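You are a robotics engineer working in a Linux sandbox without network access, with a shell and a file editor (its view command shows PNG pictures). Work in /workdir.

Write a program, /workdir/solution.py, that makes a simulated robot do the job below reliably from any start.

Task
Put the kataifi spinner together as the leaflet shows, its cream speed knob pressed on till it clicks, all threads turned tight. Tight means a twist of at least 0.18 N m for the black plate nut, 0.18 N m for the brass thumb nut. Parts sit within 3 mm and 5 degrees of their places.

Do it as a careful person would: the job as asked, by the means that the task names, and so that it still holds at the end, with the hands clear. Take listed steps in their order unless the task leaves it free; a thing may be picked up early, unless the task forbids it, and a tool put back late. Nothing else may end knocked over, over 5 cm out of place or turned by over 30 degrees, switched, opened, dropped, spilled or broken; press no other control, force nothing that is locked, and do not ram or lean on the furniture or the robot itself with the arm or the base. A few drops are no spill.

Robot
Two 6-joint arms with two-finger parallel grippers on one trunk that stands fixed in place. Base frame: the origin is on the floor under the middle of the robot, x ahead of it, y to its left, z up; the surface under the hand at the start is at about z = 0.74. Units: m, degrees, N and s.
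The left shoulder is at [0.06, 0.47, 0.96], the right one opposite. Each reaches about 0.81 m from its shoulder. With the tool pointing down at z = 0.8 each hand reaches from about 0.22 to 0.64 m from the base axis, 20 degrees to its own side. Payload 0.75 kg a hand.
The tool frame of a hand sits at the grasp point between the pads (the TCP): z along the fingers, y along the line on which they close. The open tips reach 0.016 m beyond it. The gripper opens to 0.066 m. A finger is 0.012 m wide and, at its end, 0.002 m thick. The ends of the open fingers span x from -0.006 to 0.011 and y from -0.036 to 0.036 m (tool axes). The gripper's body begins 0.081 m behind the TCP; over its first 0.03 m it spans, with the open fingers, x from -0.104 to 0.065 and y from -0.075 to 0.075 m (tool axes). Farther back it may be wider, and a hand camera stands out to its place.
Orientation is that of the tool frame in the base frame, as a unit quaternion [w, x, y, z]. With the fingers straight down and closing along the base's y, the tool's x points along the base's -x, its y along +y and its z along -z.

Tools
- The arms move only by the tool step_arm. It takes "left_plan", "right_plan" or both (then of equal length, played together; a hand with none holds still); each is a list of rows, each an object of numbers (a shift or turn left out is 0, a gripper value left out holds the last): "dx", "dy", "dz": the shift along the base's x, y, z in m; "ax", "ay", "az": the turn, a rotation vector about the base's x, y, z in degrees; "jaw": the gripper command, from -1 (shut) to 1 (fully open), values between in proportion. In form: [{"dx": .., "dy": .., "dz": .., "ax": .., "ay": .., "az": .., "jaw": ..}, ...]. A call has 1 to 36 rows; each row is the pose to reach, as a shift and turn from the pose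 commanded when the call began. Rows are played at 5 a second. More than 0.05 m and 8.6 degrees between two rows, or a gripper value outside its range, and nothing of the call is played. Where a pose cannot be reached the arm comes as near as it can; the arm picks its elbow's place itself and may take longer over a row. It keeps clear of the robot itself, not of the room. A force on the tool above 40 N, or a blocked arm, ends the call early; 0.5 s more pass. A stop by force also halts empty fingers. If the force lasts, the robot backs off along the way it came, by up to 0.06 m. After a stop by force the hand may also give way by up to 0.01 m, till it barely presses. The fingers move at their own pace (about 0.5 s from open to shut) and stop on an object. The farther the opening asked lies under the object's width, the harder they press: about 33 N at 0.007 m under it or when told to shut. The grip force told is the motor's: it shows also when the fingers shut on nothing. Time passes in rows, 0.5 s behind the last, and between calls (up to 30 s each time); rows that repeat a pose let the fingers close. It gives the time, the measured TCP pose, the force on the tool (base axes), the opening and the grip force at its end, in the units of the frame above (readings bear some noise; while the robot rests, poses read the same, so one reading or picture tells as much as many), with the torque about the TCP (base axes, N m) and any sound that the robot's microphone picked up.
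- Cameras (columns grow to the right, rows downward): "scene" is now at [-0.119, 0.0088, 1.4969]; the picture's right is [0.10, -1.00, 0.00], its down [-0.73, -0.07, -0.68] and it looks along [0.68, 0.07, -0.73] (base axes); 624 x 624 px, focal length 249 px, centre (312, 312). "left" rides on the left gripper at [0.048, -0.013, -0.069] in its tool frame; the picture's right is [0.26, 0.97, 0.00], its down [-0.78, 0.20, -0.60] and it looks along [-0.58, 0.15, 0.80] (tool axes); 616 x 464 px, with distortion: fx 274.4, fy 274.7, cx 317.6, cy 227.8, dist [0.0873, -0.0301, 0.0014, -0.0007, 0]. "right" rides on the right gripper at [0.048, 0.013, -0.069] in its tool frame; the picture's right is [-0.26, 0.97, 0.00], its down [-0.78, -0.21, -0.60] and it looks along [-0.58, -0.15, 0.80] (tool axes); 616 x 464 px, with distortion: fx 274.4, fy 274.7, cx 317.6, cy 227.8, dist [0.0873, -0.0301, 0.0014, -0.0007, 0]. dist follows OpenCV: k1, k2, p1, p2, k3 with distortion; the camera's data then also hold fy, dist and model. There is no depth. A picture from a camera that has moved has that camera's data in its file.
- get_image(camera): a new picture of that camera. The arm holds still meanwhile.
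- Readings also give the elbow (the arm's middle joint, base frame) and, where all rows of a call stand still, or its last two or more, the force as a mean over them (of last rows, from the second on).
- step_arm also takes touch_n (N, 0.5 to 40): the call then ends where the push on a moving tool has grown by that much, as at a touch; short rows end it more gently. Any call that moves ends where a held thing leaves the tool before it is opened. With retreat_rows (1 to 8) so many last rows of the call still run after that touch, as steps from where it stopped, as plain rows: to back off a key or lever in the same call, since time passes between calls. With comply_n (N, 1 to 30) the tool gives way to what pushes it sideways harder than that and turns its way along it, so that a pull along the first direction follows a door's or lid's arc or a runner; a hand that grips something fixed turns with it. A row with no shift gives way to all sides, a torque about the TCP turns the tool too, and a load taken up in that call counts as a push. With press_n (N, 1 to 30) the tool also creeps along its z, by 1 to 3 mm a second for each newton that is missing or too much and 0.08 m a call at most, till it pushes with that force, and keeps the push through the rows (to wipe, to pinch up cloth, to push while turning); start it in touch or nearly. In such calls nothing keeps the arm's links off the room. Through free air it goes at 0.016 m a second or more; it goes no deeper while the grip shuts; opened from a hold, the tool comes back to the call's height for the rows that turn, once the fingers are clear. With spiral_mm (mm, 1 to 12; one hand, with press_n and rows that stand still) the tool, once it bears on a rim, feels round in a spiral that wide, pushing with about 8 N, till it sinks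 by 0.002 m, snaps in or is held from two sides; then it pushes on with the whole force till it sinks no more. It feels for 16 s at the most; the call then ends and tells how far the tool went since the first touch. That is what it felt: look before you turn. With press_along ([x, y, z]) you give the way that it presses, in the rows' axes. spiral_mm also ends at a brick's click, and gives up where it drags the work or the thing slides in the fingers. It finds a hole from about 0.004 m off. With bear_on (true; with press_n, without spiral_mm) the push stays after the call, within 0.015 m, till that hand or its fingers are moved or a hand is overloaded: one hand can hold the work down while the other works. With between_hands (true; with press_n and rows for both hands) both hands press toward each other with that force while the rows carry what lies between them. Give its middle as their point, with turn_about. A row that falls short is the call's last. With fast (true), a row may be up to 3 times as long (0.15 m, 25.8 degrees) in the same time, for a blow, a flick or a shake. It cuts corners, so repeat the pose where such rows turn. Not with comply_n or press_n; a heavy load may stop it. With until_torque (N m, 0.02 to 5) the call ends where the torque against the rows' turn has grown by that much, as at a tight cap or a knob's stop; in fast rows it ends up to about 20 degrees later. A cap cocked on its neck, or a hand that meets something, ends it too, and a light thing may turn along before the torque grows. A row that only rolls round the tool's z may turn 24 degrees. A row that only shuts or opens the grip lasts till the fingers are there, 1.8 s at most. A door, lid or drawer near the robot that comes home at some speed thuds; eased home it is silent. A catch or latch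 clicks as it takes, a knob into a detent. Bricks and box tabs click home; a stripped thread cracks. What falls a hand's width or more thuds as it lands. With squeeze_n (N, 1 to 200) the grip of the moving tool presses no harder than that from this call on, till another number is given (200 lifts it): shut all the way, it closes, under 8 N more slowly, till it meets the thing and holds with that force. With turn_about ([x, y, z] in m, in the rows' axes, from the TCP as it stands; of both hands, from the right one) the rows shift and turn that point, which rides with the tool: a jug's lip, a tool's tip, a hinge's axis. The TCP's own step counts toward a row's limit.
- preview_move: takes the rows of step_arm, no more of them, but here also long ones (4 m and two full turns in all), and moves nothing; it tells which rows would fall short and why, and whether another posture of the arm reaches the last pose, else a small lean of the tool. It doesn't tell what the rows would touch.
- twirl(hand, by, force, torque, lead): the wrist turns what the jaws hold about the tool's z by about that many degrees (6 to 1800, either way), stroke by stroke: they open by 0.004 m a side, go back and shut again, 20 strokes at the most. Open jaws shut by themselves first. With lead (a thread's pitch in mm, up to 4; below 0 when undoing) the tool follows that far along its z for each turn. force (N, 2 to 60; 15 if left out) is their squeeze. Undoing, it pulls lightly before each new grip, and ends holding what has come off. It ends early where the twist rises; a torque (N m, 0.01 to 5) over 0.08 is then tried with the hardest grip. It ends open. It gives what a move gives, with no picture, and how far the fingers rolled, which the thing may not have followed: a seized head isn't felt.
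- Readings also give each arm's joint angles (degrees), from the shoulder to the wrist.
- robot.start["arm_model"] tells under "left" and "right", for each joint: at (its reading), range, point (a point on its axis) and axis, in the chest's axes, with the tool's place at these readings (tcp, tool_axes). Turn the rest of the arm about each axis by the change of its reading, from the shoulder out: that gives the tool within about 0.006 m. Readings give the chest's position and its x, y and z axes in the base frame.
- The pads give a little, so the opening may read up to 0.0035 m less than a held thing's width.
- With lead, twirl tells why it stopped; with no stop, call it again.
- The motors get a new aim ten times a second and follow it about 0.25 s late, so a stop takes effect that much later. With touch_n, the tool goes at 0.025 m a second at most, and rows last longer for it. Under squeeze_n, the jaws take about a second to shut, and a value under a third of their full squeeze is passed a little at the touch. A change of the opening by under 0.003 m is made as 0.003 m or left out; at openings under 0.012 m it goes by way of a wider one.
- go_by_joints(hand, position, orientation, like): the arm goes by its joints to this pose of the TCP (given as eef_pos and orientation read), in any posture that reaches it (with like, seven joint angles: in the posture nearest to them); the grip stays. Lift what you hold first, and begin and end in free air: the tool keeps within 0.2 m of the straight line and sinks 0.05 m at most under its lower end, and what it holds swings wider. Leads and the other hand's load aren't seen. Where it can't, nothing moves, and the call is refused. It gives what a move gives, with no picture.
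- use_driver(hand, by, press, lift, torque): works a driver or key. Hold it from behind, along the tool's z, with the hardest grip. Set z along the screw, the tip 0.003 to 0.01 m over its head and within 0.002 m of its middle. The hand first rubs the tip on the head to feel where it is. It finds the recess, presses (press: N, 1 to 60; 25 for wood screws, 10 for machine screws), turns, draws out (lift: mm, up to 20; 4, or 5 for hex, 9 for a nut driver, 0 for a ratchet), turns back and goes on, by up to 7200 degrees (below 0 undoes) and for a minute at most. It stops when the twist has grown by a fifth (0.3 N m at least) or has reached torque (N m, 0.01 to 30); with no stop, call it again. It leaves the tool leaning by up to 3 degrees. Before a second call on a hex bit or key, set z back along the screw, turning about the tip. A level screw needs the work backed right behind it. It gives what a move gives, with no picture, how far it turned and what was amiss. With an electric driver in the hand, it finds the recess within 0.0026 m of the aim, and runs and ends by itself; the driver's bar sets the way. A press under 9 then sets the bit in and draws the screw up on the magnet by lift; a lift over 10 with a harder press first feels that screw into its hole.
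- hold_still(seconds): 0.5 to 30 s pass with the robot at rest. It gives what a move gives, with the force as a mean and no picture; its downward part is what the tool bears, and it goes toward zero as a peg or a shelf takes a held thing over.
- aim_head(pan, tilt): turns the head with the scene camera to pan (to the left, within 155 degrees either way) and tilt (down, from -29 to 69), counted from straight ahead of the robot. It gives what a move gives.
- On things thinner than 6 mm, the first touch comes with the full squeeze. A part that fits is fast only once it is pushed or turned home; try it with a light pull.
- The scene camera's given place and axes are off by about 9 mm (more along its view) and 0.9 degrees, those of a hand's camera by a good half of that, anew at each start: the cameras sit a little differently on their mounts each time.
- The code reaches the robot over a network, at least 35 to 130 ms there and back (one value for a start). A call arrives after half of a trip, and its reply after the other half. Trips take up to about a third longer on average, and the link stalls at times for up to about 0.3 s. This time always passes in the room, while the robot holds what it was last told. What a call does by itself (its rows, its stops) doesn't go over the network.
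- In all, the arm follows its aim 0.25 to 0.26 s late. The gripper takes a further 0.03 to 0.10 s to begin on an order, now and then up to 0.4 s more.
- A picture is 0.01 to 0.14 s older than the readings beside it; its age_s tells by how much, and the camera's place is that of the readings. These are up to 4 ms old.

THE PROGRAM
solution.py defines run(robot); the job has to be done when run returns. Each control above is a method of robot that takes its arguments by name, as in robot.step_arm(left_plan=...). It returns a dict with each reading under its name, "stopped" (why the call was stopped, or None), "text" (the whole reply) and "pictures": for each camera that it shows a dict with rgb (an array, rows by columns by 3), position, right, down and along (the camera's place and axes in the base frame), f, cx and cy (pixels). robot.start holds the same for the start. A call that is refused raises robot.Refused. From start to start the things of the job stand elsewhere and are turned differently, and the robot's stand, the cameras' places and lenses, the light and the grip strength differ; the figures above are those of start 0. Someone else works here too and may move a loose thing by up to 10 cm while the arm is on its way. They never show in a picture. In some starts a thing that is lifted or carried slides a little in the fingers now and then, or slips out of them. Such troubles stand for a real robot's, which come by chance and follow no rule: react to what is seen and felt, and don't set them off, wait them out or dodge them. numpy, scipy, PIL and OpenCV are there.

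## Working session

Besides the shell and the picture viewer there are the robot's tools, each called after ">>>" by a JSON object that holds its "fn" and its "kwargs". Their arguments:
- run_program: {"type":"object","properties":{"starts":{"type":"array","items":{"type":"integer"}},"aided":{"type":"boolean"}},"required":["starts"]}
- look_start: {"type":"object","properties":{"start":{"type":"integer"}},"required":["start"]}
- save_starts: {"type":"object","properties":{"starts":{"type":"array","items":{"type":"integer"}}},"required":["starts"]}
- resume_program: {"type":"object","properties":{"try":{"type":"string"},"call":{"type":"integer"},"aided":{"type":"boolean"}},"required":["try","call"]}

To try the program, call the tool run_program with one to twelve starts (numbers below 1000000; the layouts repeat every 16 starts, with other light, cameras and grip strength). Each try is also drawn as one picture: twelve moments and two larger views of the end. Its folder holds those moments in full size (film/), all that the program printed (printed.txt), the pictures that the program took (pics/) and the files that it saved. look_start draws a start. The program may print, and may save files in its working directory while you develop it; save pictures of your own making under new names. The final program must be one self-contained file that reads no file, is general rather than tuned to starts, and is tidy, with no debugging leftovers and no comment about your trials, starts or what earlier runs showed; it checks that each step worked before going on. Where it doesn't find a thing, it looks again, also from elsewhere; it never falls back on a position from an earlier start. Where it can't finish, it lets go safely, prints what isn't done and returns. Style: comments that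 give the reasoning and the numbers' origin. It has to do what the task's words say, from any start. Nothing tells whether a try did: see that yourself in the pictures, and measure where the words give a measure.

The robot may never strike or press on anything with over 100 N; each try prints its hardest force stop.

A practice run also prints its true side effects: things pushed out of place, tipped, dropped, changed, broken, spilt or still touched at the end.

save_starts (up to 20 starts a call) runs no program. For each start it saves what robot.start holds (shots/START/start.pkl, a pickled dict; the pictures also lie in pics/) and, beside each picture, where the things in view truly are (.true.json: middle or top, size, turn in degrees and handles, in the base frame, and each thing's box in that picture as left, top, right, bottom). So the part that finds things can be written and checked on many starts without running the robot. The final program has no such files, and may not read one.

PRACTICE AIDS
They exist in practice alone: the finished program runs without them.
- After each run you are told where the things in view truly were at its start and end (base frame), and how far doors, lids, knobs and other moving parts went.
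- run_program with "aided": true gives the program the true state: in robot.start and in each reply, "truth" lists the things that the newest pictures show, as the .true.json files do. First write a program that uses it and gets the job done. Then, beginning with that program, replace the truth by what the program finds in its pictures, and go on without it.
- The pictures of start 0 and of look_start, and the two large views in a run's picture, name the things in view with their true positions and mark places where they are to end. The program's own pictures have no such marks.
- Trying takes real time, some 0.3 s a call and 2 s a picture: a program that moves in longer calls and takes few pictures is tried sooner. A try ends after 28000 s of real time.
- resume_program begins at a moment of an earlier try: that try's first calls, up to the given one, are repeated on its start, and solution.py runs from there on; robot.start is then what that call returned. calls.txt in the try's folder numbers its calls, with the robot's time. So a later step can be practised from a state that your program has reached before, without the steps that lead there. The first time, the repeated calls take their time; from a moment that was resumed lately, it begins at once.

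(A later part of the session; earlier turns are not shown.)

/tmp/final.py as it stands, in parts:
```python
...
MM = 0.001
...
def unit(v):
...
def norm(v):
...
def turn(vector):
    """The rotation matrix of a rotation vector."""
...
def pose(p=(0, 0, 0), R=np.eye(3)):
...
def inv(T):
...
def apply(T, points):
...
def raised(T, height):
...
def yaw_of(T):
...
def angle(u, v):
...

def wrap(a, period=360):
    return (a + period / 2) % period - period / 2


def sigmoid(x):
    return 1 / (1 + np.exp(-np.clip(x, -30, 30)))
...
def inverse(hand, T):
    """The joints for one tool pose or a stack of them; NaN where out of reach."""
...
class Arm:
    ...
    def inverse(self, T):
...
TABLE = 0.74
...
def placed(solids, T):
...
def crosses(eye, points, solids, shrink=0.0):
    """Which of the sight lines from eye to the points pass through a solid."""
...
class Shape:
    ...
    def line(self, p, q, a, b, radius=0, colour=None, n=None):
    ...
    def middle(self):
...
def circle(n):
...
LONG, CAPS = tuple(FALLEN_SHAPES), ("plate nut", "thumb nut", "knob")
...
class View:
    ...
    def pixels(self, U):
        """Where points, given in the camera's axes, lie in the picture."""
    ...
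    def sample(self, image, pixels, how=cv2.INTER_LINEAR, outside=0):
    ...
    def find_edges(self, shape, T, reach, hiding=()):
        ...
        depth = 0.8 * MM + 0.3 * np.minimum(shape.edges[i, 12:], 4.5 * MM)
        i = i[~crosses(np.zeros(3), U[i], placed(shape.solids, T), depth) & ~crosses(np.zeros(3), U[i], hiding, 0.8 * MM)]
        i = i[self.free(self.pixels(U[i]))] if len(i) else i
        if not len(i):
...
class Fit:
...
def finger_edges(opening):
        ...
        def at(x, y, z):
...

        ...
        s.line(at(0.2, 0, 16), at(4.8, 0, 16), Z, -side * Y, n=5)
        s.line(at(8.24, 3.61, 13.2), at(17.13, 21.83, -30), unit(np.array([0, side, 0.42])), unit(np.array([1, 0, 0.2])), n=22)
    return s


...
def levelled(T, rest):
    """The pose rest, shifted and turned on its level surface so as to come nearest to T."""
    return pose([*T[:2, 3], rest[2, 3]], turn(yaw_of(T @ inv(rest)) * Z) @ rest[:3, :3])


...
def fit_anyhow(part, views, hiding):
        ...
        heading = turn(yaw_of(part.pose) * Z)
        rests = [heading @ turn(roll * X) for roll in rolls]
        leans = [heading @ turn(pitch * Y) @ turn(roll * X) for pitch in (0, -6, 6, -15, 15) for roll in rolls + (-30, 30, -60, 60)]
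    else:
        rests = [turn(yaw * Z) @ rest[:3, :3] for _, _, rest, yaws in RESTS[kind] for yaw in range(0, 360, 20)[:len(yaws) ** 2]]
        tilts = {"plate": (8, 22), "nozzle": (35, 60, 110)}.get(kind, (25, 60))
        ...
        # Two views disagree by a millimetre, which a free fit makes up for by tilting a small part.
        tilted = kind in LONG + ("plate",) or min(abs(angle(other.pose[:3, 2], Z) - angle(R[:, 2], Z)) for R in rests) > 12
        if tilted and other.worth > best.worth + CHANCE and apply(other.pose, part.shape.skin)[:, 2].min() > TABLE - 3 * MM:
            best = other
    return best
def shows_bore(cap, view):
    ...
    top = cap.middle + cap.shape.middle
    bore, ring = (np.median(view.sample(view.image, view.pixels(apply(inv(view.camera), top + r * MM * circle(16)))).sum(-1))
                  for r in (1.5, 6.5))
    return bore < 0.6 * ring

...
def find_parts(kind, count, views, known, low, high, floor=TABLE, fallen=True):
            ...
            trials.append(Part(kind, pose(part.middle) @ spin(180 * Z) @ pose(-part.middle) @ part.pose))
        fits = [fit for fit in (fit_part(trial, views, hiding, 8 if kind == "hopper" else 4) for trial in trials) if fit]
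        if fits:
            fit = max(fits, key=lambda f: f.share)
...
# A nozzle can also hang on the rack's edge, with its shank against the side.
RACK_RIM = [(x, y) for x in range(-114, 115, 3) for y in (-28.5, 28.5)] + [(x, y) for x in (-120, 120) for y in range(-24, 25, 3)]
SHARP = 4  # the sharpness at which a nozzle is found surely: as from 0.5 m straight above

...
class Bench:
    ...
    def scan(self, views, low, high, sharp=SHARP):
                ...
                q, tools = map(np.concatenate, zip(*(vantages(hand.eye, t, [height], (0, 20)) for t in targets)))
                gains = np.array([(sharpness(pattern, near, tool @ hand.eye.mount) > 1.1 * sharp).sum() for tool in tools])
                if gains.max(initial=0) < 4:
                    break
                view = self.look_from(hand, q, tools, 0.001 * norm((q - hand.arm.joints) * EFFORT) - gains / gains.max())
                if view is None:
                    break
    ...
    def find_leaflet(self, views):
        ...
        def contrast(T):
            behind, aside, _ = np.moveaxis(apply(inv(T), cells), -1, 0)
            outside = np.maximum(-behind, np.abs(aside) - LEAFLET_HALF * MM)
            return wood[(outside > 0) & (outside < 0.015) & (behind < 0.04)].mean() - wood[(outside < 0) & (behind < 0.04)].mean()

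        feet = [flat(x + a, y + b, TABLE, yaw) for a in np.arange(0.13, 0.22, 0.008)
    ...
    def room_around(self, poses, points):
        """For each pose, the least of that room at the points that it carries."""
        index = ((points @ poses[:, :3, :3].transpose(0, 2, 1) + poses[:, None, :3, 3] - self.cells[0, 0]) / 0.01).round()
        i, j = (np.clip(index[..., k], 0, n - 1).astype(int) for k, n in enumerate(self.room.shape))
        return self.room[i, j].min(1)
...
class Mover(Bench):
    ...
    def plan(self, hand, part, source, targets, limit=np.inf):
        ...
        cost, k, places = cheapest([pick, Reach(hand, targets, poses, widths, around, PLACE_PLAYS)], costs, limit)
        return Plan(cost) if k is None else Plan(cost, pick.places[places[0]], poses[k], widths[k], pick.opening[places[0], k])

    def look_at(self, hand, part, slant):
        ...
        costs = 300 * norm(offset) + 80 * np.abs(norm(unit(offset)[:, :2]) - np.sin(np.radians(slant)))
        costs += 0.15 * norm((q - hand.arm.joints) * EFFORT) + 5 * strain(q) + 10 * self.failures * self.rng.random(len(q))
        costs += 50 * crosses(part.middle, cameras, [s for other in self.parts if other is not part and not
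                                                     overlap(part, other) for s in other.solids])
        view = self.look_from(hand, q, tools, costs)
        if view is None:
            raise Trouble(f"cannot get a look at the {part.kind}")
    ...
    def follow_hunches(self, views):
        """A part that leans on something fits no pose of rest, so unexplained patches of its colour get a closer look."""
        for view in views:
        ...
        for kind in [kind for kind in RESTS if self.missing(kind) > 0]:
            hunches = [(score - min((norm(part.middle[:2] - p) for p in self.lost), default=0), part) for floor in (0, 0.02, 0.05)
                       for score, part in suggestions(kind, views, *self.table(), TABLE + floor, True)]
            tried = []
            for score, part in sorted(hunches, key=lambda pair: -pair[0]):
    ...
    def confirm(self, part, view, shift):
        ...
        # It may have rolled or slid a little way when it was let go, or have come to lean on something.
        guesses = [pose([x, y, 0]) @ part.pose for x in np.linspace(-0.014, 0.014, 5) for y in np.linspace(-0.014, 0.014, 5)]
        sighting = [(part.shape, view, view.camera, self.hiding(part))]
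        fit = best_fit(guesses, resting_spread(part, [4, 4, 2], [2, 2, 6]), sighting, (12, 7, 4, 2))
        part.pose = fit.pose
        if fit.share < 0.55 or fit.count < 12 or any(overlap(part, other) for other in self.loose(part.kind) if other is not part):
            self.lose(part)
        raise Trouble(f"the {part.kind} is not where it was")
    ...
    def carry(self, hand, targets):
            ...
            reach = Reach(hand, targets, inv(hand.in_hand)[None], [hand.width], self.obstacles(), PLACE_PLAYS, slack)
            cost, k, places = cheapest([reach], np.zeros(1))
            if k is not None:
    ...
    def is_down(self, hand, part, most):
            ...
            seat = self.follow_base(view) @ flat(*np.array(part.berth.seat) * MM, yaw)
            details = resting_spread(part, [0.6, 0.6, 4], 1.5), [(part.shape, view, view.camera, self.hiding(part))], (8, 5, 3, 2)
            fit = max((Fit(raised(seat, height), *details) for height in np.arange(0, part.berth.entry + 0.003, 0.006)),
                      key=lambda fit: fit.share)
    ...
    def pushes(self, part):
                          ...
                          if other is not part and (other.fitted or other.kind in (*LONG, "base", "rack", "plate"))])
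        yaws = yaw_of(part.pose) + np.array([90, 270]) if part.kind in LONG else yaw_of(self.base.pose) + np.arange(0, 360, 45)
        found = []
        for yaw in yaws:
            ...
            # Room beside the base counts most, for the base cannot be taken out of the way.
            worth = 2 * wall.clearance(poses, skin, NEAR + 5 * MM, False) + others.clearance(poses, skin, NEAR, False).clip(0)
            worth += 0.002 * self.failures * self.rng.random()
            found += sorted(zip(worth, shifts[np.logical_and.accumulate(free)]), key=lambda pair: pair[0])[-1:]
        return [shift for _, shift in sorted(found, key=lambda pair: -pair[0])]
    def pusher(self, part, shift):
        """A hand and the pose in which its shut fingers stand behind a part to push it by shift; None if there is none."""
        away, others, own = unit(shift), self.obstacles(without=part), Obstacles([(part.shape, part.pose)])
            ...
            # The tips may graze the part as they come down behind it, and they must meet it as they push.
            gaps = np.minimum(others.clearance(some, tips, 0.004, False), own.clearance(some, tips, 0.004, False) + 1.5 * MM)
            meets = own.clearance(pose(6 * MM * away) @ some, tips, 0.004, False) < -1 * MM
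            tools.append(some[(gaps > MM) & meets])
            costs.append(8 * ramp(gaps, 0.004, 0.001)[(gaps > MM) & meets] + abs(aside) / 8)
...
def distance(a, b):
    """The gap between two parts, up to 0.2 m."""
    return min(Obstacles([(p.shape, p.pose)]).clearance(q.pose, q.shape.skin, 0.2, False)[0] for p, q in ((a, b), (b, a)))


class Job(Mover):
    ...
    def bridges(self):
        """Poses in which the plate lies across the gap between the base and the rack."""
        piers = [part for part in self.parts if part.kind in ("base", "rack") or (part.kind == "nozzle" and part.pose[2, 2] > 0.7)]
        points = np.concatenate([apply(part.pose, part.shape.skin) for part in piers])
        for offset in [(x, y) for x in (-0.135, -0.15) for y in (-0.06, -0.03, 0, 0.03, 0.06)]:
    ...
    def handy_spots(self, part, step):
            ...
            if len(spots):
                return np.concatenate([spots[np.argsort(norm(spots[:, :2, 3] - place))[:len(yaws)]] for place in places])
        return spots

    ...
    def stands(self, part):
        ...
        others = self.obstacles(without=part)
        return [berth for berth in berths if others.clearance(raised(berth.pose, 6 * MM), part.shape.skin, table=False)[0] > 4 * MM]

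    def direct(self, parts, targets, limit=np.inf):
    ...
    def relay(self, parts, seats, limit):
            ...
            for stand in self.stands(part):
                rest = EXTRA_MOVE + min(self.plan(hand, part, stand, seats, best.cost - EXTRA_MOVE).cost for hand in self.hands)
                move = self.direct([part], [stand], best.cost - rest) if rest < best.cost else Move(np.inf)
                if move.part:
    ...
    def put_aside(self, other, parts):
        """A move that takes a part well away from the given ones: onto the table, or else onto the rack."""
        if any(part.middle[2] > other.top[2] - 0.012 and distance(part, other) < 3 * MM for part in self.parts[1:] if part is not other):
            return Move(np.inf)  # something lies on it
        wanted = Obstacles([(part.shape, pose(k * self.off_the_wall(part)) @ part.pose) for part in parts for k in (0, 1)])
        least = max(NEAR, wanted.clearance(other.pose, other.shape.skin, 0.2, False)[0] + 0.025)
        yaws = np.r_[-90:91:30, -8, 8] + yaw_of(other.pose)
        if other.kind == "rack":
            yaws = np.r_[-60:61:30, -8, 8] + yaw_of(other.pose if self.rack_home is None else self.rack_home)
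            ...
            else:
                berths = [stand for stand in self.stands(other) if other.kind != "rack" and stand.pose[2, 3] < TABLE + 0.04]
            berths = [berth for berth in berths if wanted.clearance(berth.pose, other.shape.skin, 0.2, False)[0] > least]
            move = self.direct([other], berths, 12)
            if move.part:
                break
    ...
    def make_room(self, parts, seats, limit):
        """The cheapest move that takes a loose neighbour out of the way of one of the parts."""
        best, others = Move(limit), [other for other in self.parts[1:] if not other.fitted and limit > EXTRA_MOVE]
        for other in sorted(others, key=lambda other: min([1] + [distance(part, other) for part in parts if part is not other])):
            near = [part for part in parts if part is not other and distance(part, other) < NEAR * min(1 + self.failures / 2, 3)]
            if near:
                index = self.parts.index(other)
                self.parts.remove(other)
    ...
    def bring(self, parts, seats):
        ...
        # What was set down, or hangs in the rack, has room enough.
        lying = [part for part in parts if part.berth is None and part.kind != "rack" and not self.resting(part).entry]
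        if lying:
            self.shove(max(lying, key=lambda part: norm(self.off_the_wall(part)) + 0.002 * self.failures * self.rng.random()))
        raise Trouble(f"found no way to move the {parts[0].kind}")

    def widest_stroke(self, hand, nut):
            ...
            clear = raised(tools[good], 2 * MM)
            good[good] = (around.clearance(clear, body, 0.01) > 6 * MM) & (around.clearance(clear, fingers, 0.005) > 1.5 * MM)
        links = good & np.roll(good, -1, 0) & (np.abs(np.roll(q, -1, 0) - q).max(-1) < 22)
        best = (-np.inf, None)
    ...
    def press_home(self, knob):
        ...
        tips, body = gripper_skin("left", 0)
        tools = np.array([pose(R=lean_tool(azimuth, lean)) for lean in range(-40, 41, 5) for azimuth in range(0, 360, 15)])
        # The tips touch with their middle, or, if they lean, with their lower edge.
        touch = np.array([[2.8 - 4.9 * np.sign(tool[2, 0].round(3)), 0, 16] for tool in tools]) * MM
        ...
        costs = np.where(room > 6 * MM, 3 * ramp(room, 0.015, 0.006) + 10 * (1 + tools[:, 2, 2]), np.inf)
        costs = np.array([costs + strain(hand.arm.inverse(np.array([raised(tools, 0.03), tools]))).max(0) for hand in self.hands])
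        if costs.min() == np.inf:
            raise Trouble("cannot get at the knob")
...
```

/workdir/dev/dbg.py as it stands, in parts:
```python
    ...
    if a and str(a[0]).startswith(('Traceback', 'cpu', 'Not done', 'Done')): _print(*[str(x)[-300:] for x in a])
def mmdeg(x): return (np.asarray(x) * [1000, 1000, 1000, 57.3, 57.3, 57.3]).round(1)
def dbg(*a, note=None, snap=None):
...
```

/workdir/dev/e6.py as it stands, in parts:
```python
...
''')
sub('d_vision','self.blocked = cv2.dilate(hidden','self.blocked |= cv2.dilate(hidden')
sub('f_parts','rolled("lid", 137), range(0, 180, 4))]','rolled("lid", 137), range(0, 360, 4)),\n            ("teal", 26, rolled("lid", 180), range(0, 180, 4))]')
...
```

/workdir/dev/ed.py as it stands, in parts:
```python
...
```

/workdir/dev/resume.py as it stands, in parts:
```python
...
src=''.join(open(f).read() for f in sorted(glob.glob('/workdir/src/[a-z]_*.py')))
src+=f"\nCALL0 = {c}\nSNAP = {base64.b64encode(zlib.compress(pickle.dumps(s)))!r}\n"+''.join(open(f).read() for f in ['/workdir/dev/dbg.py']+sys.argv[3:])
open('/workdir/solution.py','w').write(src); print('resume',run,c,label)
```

```bash
cd /workdir/dev; cp -r ../src /tmp/src_030; cat > e_tmp.py <<'EOF'
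from ed import *
def w(f,a,b): sub(f,a,b)
w('a_math','''def wrap(a, period=360):
    return (a + period / 2) % period - period / 2


''','')
w('/workdir/dev/dbg.py','def mmdeg(x)','def wrap(a, period=360): return (a + period / 2) % period - period / 2\ndef mmdeg(x)')
w('d_vision','''        i = i[~crosses(np.zeros(3), U[i], placed(shape.solids, T), depth) & ~crosses(np.zeros(3), U[i], hiding, 0.8 * MM)]
''','''        hidden = crosses(np.zeros(3), U[i], placed(shape.solids, T), depth)
        i = i[~hidden & ~crosses(np.zeros(3), U[i], hiding, 0.8 * MM)]
''')
w('e_calib','''        s.line(at(8.24, 3.61, 13.2), at(17.13, 21.83, -30), unit(np.array([0, side, 0.42])), unit(np.array([1, 0, 0.2])), n=22)
''','''        s.line(at(8.24, 3.61, 13.2), at(17.13, 21.83, -30), unit(side * Y + 0.42 * Z), unit(X + 0.2 * Z), n=22)
''')
w('f_parts','''turn(roll * X) for pitch in (0, -6, 6, -15, 15) for roll''','''turn(roll * X)
                 for pitch in (0, -6, 6, -15, 15) for roll''')
w('f_parts','''rest[:3, :3] for _, _, rest, yaws in RESTS[kind] for yaw''','''rest[:3, :3]
                 for _, _, rest, yaws in RESTS[kind] for yaw''')
w('f_parts','''        tilted = kind in LONG + ("plate",) or min(abs(angle(other.pose[:3, 2], Z) - angle(R[:, 2], Z)) for R in rests) > 12
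        if tilted and other.worth > best.worth + CHANCE and apply(other.pose, part.shape.skin)[:, 2].min() > TABLE - 3 * MM:
''','''        tilted = min(abs(angle(other.pose[:3, 2], Z) - angle(R[:, 2], Z)) for R in rests) > 12
        sunken = apply(other.pose, part.shape.skin)[:, 2].min() <= TABLE - 3 * MM
        if (tilted or kind in (*LONG, "plate")) and not sunken and other.worth > best.worth + CHANCE:
''')
w('f_parts','''    bore, ring = (np.median(view.sample(view.image, view.pixels(apply(inv(view.camera), top + r * MM * circle(16)))).sum(-1))
                  for r in (1.5, 6.5))
''','''    circles = (view.pixels(apply(inv(view.camera), top + r * MM * circle(16))) for r in (1.5, 6.5))
    bore, ring = (np.median(view.sample(view.image, pixels).sum(-1)) for pixels in circles)
''')
w('f_parts','''        fits = [fit for fit in (fit_part(trial, views, hiding, 8 if kind == "hopper" else 4) for trial in trials) if fit]
''','''        fits = [fit for trial in trials if (fit := fit_part(trial, views, hiding, 8 if kind == "hopper" else 4))]
''')
w('h_job','''for y in (-28.5, 28.5)] + [(x, y)''','''for y in (-28.5, 28.5)]
RACK_RIM += [(x, y)''')
w('h_job','''                gains = np.array([(sharpness(pattern, near, tool @ hand.eye.mount) > 1.1 * sharp).sum() for tool in tools])
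''','''                gains = np.array([(sharpness(pattern, near, T) > 1.1 * sharp).sum() for T in tools @ hand.eye.mount])
''')
w('h_job','''                view = self.look_from(hand, q, tools, 0.001 * norm((q - hand.arm.joints) * EFFORT) - gains / gains.max())
''','''                costs = 0.001 * norm((q - hand.arm.joints) * EFFORT) - gains / gains.max()
                view = self.look_from(hand, q, tools, costs)
''')
w('h_job','''            outside = np.maximum(-behind, np.abs(aside) - LEAFLET_HALF * MM)
            return wood[(outside > 0) & (outside < 0.015) & (behind < 0.04)].mean() - wood[(outside < 0) & (behind < 0.04)].mean()
''','''            outside, near = np.maximum(-behind, np.abs(aside) - LEAFLET_HALF * MM), behind < 0.04
            return wood[near & (outside > 0) & (outside < 0.015)].mean() - wood[near & (outside < 0)].mean()
''')
w('h_job','''        index = ((points @ poses[:, :3, :3].transpose(0, 2, 1) + poses[:, None, :3, 3] - self.cells[0, 0]) / 0.01).round()
''','''        carried = points @ poses[:, :3, :3].transpose(0, 2, 1) + poses[:, None, :3, 3]
        index = ((carried - self.cells[0, 0]) / 0.01).round()
''')
w('i_job','''        return Plan(cost) if k is None else Plan(cost, pick.places''','''        if k is None:
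            return Plan(cost)
        return Plan(cost, pick.places''')
w('i_job','''        costs += 0.15 * norm((q - hand.arm.joints) * EFFORT) + 5 * strain(q) + 10 * self.failures * self.rng.random(len(q))
        costs += 50 * crosses(part.middle, cameras, [s for other in self.parts if other is not part and not
                                                     overlap(part, other) for s in other.solids])
''','''        costs += 0.15 * norm((q - hand.arm.joints) * EFFORT) + 5 * strain(q)
        costs += 10 * self.failures * self.rng.random(len(q))
        others = [other for other in self.parts if other is not part and not overlap(part, other)]
        costs += 50 * crosses(part.middle, cameras, [solid for other in others for solid in other.solids])
''')
w('i_job','''"""A part that leans on something fits no pose of rest, so unexplained patches of its colour get a closer look."""''','''"""A part that leans on something fits no pose of rest, so stray patches of its colour get a closer look."""''')
w('i_job','''default=0), part) for floor in (0, 0.02, 0.05)
''','''default=0), part)
                       for floor in (0, 0.02, 0.05)
''')
w('i_job','''        guesses = [pose([x, y, 0]) @ part.pose for x in np.linspace(-0.014, 0.014, 5) for y in np.linspace(-0.014, 0.014, 5)]
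''','''        shifts = np.linspace(-0.014, 0.014, 5)
        guesses = [pose([x, y, 0]) @ part.pose for x in shifts for y in shifts]
''')
w('i_job','''        if fit.share < 0.55 or fit.count < 12 or any(overlap(part, other) for other in self.loose(part.kind) if other is not part):
''','''        mistaken = any(overlap(part, twin) for twin in self.loose(part.kind) if twin is not part)
        if fit.share < 0.55 or fit.count < 12 or mistaken:
''')
w('i_job','''            details = resting_spread(part, [0.6, 0.6, 4], 1.5), [(part.shape, view, view.camera, self.hiding(part))], (8, 5, 3, 2)
''','''            sighting = [(part.shape, view, view.camera, self.hiding(part))]
            details = resting_spread(part, [0.6, 0.6, 4], 1.5), sighting, (8, 5, 3, 2)
''')
w('i_job','''        yaws = yaw_of(part.pose) + np.array([90, 270]) if part.kind in LONG else yaw_of(self.base.pose) + np.arange(0, 360, 45)
''','''        yaws = yaw_of(self.base.pose) + np.arange(0, 360, 45)
        if part.kind in LONG:
            yaws = yaw_of(part.pose) + np.array([90, 270])
''')
w('i_job','''            worth = 2 * wall.clearance(poses, skin, NEAR + 5 * MM, False) + others.clearance(poses, skin, NEAR, False).clip(0)
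            worth += 0.002 * self.failures * self.rng.random()
''','''            worth = 2 * wall.clearance(poses, skin, NEAR + 5 * MM, False)
            worth += others.clearance(poses, skin, NEAR, False).clip(0) + 0.002 * self.failures * self.rng.random()
''')
w('i_job','''"""A hand and the pose in which its shut fingers stand behind a part to push it by shift; None if there is none."""''','''"""A hand and the pose in which its shut fingers stand behind a part to push it by shift, or None."""''')
w('i_job','''            gaps = np.minimum(others.clearance(some, tips, 0.004, False), own.clearance(some, tips, 0.004, False) + 1.5 * MM)
''','''            gaps = np.minimum(others.clearance(some, tips, 0.004, False),
                              own.clearance(some, tips, 0.004, False) + 1.5 * MM)
''')
w('j_job','''    return min(Obstacles([(p.shape, p.pose)]).clearance(q.pose, q.shape.skin, 0.2, False)[0] for p, q in ((a, b), (b, a)))
''','''    return min(Obstacles([(p.shape, p.pose)]).clearance(q.pose, q.shape.skin, 0.2, False)[0]
               for p, q in ((a, b), (b, a)))
''')
w('j_job','''        piers = [part for part in self.parts if part.kind in ("base", "rack") or''','''        piers = [part for part in self.parts
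                 if part.kind in ("base", "rack") or''')
w('j_job','''[:len(yaws)]] for place in places])''','''[:len(yaws)]]
                                       for place in places])''')
w('j_job','''        return [berth for berth in berths if others.clearance(raised(berth.pose, 6 * MM)''','''        return [berth for berth in berths
                if others.clearance(raised(berth.pose, 6 * MM)''')
w('j_job','''                rest = EXTRA_MOVE + min(self.plan(hand, part, stand, seats, best.cost - EXTRA_MOVE).cost for hand in self.hands)
''','''                plans = [self.plan(hand, part, stand, seats, best.cost - EXTRA_MOVE) for hand in self.hands]
                rest = EXTRA_MOVE + min(plan.cost for plan in plans)
''')
w('j_job','''        if any(part.middle[2] > other.top[2] - 0.012 and distance(part, other) < 3 * MM for part in self.parts[1:] if part is not other):
            return Move(np.inf)  # something lies on it
        wanted = Obstacles([(part.shape, pose(k * self.off_the_wall(part)) @ part.pose) for part in parts for k in (0, 1)])
''','''        if any(part.middle[2] > other.top[2] - 0.012 and distance(part, other) < 3 * MM
               for part in self.parts[1:] if part is not other):
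            return Move(np.inf)  # something lies on it
        wanted = Obstacles([(part.shape, pose(k * self.off_the_wall(part)) @ part.pose)
                            for part in parts for k in (0, 1)])
''')
w('j_job','''                berths = [stand for stand in self.stands(other) if other.kind != "rack" and stand.pose[2, 3] < TABLE + 0.04]
            berths = [berth for berth in berths if wanted.clearance''','''                berths = [stand for stand in self.stands(other)
                          if other.kind != "rack" and stand.pose[2, 3] < TABLE + 0.04]
            berths = [berth for berth in berths
                      if wanted.clearance''')
w('j_job','''        best, others = Move(limit), [other for other in self.parts[1:] if not other.fitted and limit > EXTRA_MOVE]
        for other in sorted(others, key=lambda other: min([1] + [distance(part, other) for part in parts if part is not other])):
            near = [part for part in parts if part is not other and distance(part, other) < NEAR * min(1 + self.failures / 2, 3)]
''','''        best, others = Move(limit), [other for other in self.parts[1:] if not other.fitted and limit > EXTRA_MOVE]
        gaps = {other: {part: distance(part, other) for part in parts if part is not other} for other in others}
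        for other in sorted(others, key=lambda other: min(gaps[other].values(), default=1)):
            near = [part for part, gap in gaps[other].items() if gap < NEAR * min(1 + self.failures / 2, 3)]
''')
w('j_job','''        lying = [part for part in parts if part.berth is None and part.kind != "rack" and not self.resting(part).entry]
        if lying:
            self.shove(max(lying, key=lambda part: norm(self.off_the_wall(part)) + 0.002 * self.failures * self.rng.random()))
''','''        need = {part: norm(self.off_the_wall(part)) + 0.002 * self.failures * self.rng.random()
                for part in parts if part.berth is None and part.kind != "rack" and not self.resting(part).entry}
        if need:
            self.shove(max(need, key=need.get))
''')
w('j_job','''            good[good] = (around.clearance(clear, body, 0.01) > 6 * MM) & (around.clearance(clear, fingers, 0.005) > 1.5 * MM)
''','''            good[good] = ((around.clearance(clear, body, 0.01) > 6 * MM)
                          & (around.clearance(clear, fingers, 0.005) > 1.5 * MM))
''')
w('j_job','''lean_tool(azimuth, lean)) for lean in range(-40, 41, 5) for azimuth''','''lean_tool(azimuth, lean))
                          for lean in range(-40, 41, 5) for azimuth''')
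w('j_job','''        costs = np.array([costs + strain(hand.arm.inverse(np.array([raised(tools, 0.03), tools]))).max(0) for hand in self.hands])
''','''        stages = np.array([raised(tools, 0.03), tools])
        costs = np.array([costs + strain(hand.arm.inverse(stages)).max(0) for hand in self.hands])
''')
w('i_job','            cost, k, places = cheapest([reach], np.zeros(1))','            _, k, places = cheapest([reach], np.zeros(1))')
EOF
python e_tmp.py; rm e_tmp.py; python final.py /tmp/final.py; awk 'length>120{print length": "FNR": "$0}' /tmp/final.py; cat S.py; cd ..; dev/build.sh dev/dbg.py; cd dev; export OMP_NUM_THREADS=1;  (python dry.py 2 &  python dry.py 7 ; wait)
```

```text
UNDEFINED self top
unused globals {'run'}
unused in by_the_shank {'seats'}
unread attrs set()
2678 lines; >120: 0 max 120
import glob,pickle,json,sys,time
for _f in sorted(glob.glob('/workdir/src/[a-z]_*.py')): exec(compile(open(_f).read(),_f,'exec'))
QUIET=False
def dbg(*a,**k):
    if a and not QUIET: print(*a)
def mmdeg(x): return (np.asarray(x)*[1000,1000,1000,57.3,57.3,57.3]).round(1)
from scipy.optimize import least_squares
BASE=SHAPES['base']
from sheet import sheet,plot
np.set_printoptions(suppress=True,linewidth=170,precision=2)
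def draw(im,view,shape,T,col=(255,0,255),k=1,hiding=(),origin=(0,0)):
    P,_,_,sh,_=shape.outline(inv(T)[:3,3]); U=apply(T,P); U=U[sh&(U[:,2]>.015)&(norm(U[:,:2])<1.5*U[:,2])]
    U=U[~crosses(np.zeros(3),U,placed(shape.solids,T)+list(hiding),.8*MM)]
    dots(im,view.pixels(U),col,k,origin)
def dots(im,px,col=(255,0,255),k=1,origin=(0,0)):
    for p in px:
        if np.abs(p).max()<3000: cv2.circle(im,tuple((((p-origin+.5)*k-.5)*16).astype(int).tolist()),int(12*max(1,k*.4)),col,-1,cv2.LINE_AA,4)
def bright(view,g=.8): return (255*(view.image.clip(0,255)/255)**g).astype(np.uint8)
class FakeLink:
    def __init__(s,r): s.readings=r
def load(run,final=True):
    L=pickle.load(open(f'/workdir/runs/{run}/log.pkl','rb'))
    import os
    if os.path.exists(f'/workdir/runs/{run}/cal.pkl'):
        c=pickle.load(open(f'/workdir/runs/{run}/cal.pkl','rb')); L['base']=c.pop('base'); L['arms']=c
    def view(i):
        d=L['views'][i]; rgb=cv2.imdecode(np.frombuffer(d['png'],np.uint8),1); v=View(dict(d['meta'],rgb=rgb)); off,root,M=L['arms'][d['hand']]
        v.hand=d['hand']; v.opening=d['opening']; v.read=d['read']; v.tool=root@forward(v.hand,d['read']+off); v.mount=M; v.camera=v.tool@M; v.index=i
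        v.block([(N,e+MM) for N,e in placed(finger_solids(v.opening),inv(M))]); return v
    L['wood']=dict(L.get('woods',{}))
    def view2(i):
        v=view(i)
        if v.hand not in L['wood']: L['wood'][v.hand]=wood_of([view(j) for j in range(4,min(20,len(L['views']))) if L['views'][j]['hand']==v.hand],L['base'])
        v.wood=L['wood'][v.hand]; return v
    L['view']=view2; return L
SURVEYS=sorted(p.split('/')[-1] for p in glob.glob('/workdir/runs/01[12]_*'))
KIND={'spinner base':'base','black drive hub':'hub','copper hot plate':'plate','spacer sleeve':'sleeve','brass nozzle':'nozzle','nozzle bar':'bar','white batter hopper':'hopper','hopper lid':'lid','black plate nut':'plate nut','brass thumb nut':'thumb nut','cream speed knob':'knob'}
def truths(L,upto=None):
    """things seen in any call, with 'T': rough pose of the foot in my calibrated frame"""
    seen=[]
    for t in [L['truth0']]+[c[2].get('truth') for c in L['calls'][:upto]]:
        for o in (t if isinstance(t,list) else []):
            if 'centre' in o and not any(s['name']==o['name'] and norm(np.subtract(s['centre'],o['centre']))<.004 for s in seen): seen.append(dict(o))
    b=[o for o in seen if o['name']=='spinner base'][0]; yb=b['yaw']
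    if abs(wrap(yb-yaw_of(L['base'])))>90: yb+=180
    M=L['base']@inv(flat(*b['centre'][:2],TABLE,yb))
    for o in seen: o['kind']=KIND.get(o['name'],o['name']); o['T']=M@flat(*o['centre'][:2],o['foot_top_z'][0],o['yaw']); o['p']=apply(M,o['centre'])
    return seen
def crop(v,p,half=.035,n=96):
    c=v.pixels(apply(inv(v.camera),p)); r=half*v.K[0,0]/apply(inv(v.camera),p)[2]
    g=np.linspace(-r,r,n); return v.sample(v.image,np.stack(np.meshgrid(c[0]+g,c[1]+g),-1)).clip(0,255).astype(np.uint8)
def best_view(V,p):
    def s(v):
        U=apply(inv(v.camera),p); px=v.pixels(U[None])
        ok=U[2]>.02 and v.free(px+np.array([[0,0],[25,0],[-25,0],[0,25],[0,-25]])).all()
        return norm(U)+(0 if ok else 9)
    return min(V,key=s)
def wood_of(V,base):
    cs=[]
    for v in V:
        px=v.grid(8).reshape(-1,2); d=v.rays(px)@v.camera[:3,:3].T; P=v.camera[:3,3]+d*((TABLE-v.camera[2,3])/np.minimum(d[:,2],-1e-3))[:,None]
        b=P-base[:3,3]; ok=v.free(px)&(b[:,0]>-.26)&(b[:,0]<.15)&(np.abs(b[:,1])<.5)
        c=np.stack(chroma(v.sample(v.image,px[ok])),-1); cs.append(c[(c[:,0]>-.05)&(c[:,1]<-.12)])
    return np.median(np.concatenate(cs),0)

def param_fit(build,p0,groups,iters=(8,5,3,2,2),vs=.5,free_rot=False):
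    """groups: list of (pose guess, [views]); each group has x,y,yaw; each view a shift with prior vs mm"""
    p=np.array(p0,float); n=len(p); G=len(groups); nv=sum(len(g[1]) for g in groups); x=np.r_[p,np.zeros(3*G+3*nv)]
    def poses(x):
        out=[];j=n+3*G
        for g,(T,V) in enumerate(groups):
            a=x[n+3*g:n+3*g+3]; T=pose(T[:3,3]+[a[0]*MM,a[1]*MM,0],turn(a[2]*Z)@T[:3,:3])
            for v in V: out.append((v,inv(v.camera)@pose(x[j:j+3]*MM)@T)); j+=3
        return out
    for reach in iters:
        sh=build(*x[:n]); F=[v.find_edges(sh,T,reach) for v,T in poses(x)]; ne=len(sh.edges)
        def res(y):
            sh=build(*y[:n]); assert len(sh.edges)==ne
            r=[Fit.misses(sh,v,T,*f)[0]*np.sqrt(f[2])/.4 for (v,T),f in zip(poses(y),F)]
            return np.concatenate(r+[y[n+3*G:]/vs*2,y[n:n+3*G]/20,(y[:n]-p)/2])
        s=least_squares(res,x,loss='cauchy',f_scale=max(1,reach/2),diff_step=None,max_nfev=25); x=s.x
    cov=np.linalg.inv(s.jac.T@s.jac); print('params',x[:n].round(2),'+-',np.sqrt(np.diag(cov))[:n].round(2),'med res px',(np.median(np.abs(s.fun))*.4).round(2))
    return build(*x[:n]),poses(x)
def overlay(v,shape,T,half,n=200,centre=None):
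    p=apply(T,shape.skin.mean(0) if centre is None else centre); c=v.pixels(p); r=half*v.K[0,0]/p[2]; g=np.linspace(-r,r,n)
    im=v.sample(bright(v),np.stack(np.meshgrid(c[0]+g,c[1]+g),-1),cv2.INTER_CUBIC).copy()
    i,planes,w=v.find_edges(shape,T,2); px=v.pixels(apply(T,shape.outline(inv(T)[:3,3])[0][i])); px=(px-c+r)/(2*r)*(n-1)
    dots(im,px[w>0],(255,0,255)); dots(im,px[w==0],(0,255,255)); return im

def replay(run,st=None):
    """eyes with fresh arms + raw views of a survey run"""
    L=load(run); eyes={}
    for h in SIDE:
        e=Eye(Arm(None,h)); eyes[h]=e
    def mk(i):
        d=L['views'][i]; e=eyes[d['hand']]; v=View(dict(d['meta'],rgb=cv2.imdecode(np.frombuffer(d['png'],np.uint8),1))); v.eye,v.read,v.opening,v.hand,v.index=e,d['read'],d['opening'],d['hand'],i
        e.locate(v); v.block([(N,x+MM) for N,x in placed(finger_solids(v.opening),inv(e.mount))]); return v
    F=[mk(i) for i in range(4)]
    for h,e in eyes.items(): assert e.find_mount([v for v in F if v.hand==h])
    return L,eyes,mk
7 22 huL huR | plL plR | plL plR tighten:R240 | slL slR | baR | noL noR noR noL raR noR noR raR | hoR | thR tighten:R240 thR tighten:L80 | liR | knR press:right0.6/15 | sim 1280 cpu 69
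Trying again: found no way to move the nozzle.
2 5 huL | plL | plL tighten:R120 | slL slL slR | hoR baR | noL noR noL raL noL noR shove:R0.037 <found no way to move the nozzle > noL raL | hoR | thR tighten:R240 thR thL tighten:L240 | liR | knR knL press:left5.0/40 | sim 1364 cpu 88
```

```bash
cd /workdir/dev; export OMP_NUM_THREADS=1; python planv.py 029_start81:1145; tail -30 ../runs/029_start81/dbg.txt | cut -c1-220
```

```text
== trouble call 1192 t 1886.5 view 250
TROUBLE cannot get at the bar 
choose bar inf None
   confirm 250 (0.96, 131, array([-0.2,  0.3, -0.2,  0. ,  0. , -0. ]))
== trouble call 1196 t 1894.9 view 251
TROUBLE cannot get at the bar 
choose bar inf None
   confirm 251 (0.96, 129, array([ 0.5,  0.3, -0.3,  0. , -0. ,  0.1]))
== trouble call 1200 t 1903.0 view 252
TROUBLE cannot get at the bar 
choose bar inf None
   confirm 252 (0.96, 127, array([-0.3, -0.2, -0.2,  0. , -0.1, -0. ]))
== trouble call 1204 t 1910.4 view 253
TROUBLE cannot get at the bar 
Not done: bar, nozzle, hopper, thumb nut, lid, knob (cannot get at the bar).
choose rack 0.0 ('left', 'rack', 'direct')
   confirm 253 (0.97, 103, array([ 1. ,  1.1, -0.2,  0. , -0. ,  0.1]))
pick rack left 0.0 lean 10 cam low [  0.  33. 100. -14.  47.  98.] 64
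   confirm 254 (0.69, 64, array([-0.9, -0.5,  0.3,  0. , -0.2, -0. ]))
   closed 0.0475 25.7 [-0.1  0.5 -0.1 -0.2 -0.   0.1]
   in hand 255 0.76 69 [-0.3  0.  -0.4 -0.2  0.   0.1]
   in hand 256 0.68 62 [ 0.1  0.  -0.1  0.   0.1 -0. ]
== over rack call 1231 t 1953.8 view 257
      at [-0.4 -0.5  2.6 -0.2  0.2 -0.4] [0.5, -1.1, 1.0]
      at [ 0.8 -0.1  0.5 -0.1 -0.1 -0.4] [-3.7, 3.5, 4.4]
   in hand 257 0.65 59 [ 0.  -0.1 -0.2 -0.2  0.1 -0.1]
      at [ 0.9 -0.1  0.6 -0.2 -0.2 -0.3] [-3.7, 3.5, 4.4]
   confirm 258 (0.98, 106, array([ 0.4,  0.7,  0.4,  0. ,  0. , -0. ]))
== end call 1245 t 1974.9 view 259
cpu 248 pictures 259
```

```bash
cd /workdir/dev; python final.py; cp -r ../src /tmp/src_031; cp ../solution.py /tmp/final_031.py; grep -n -i -E "truth|dbg|pickle|open\(" ../solution.py
```

```text
UNDEFINED self top
unused globals {'run'}
unused in by_the_shank {'seats'}
unread attrs set()
2678 lines; >120: 0 max 120
```

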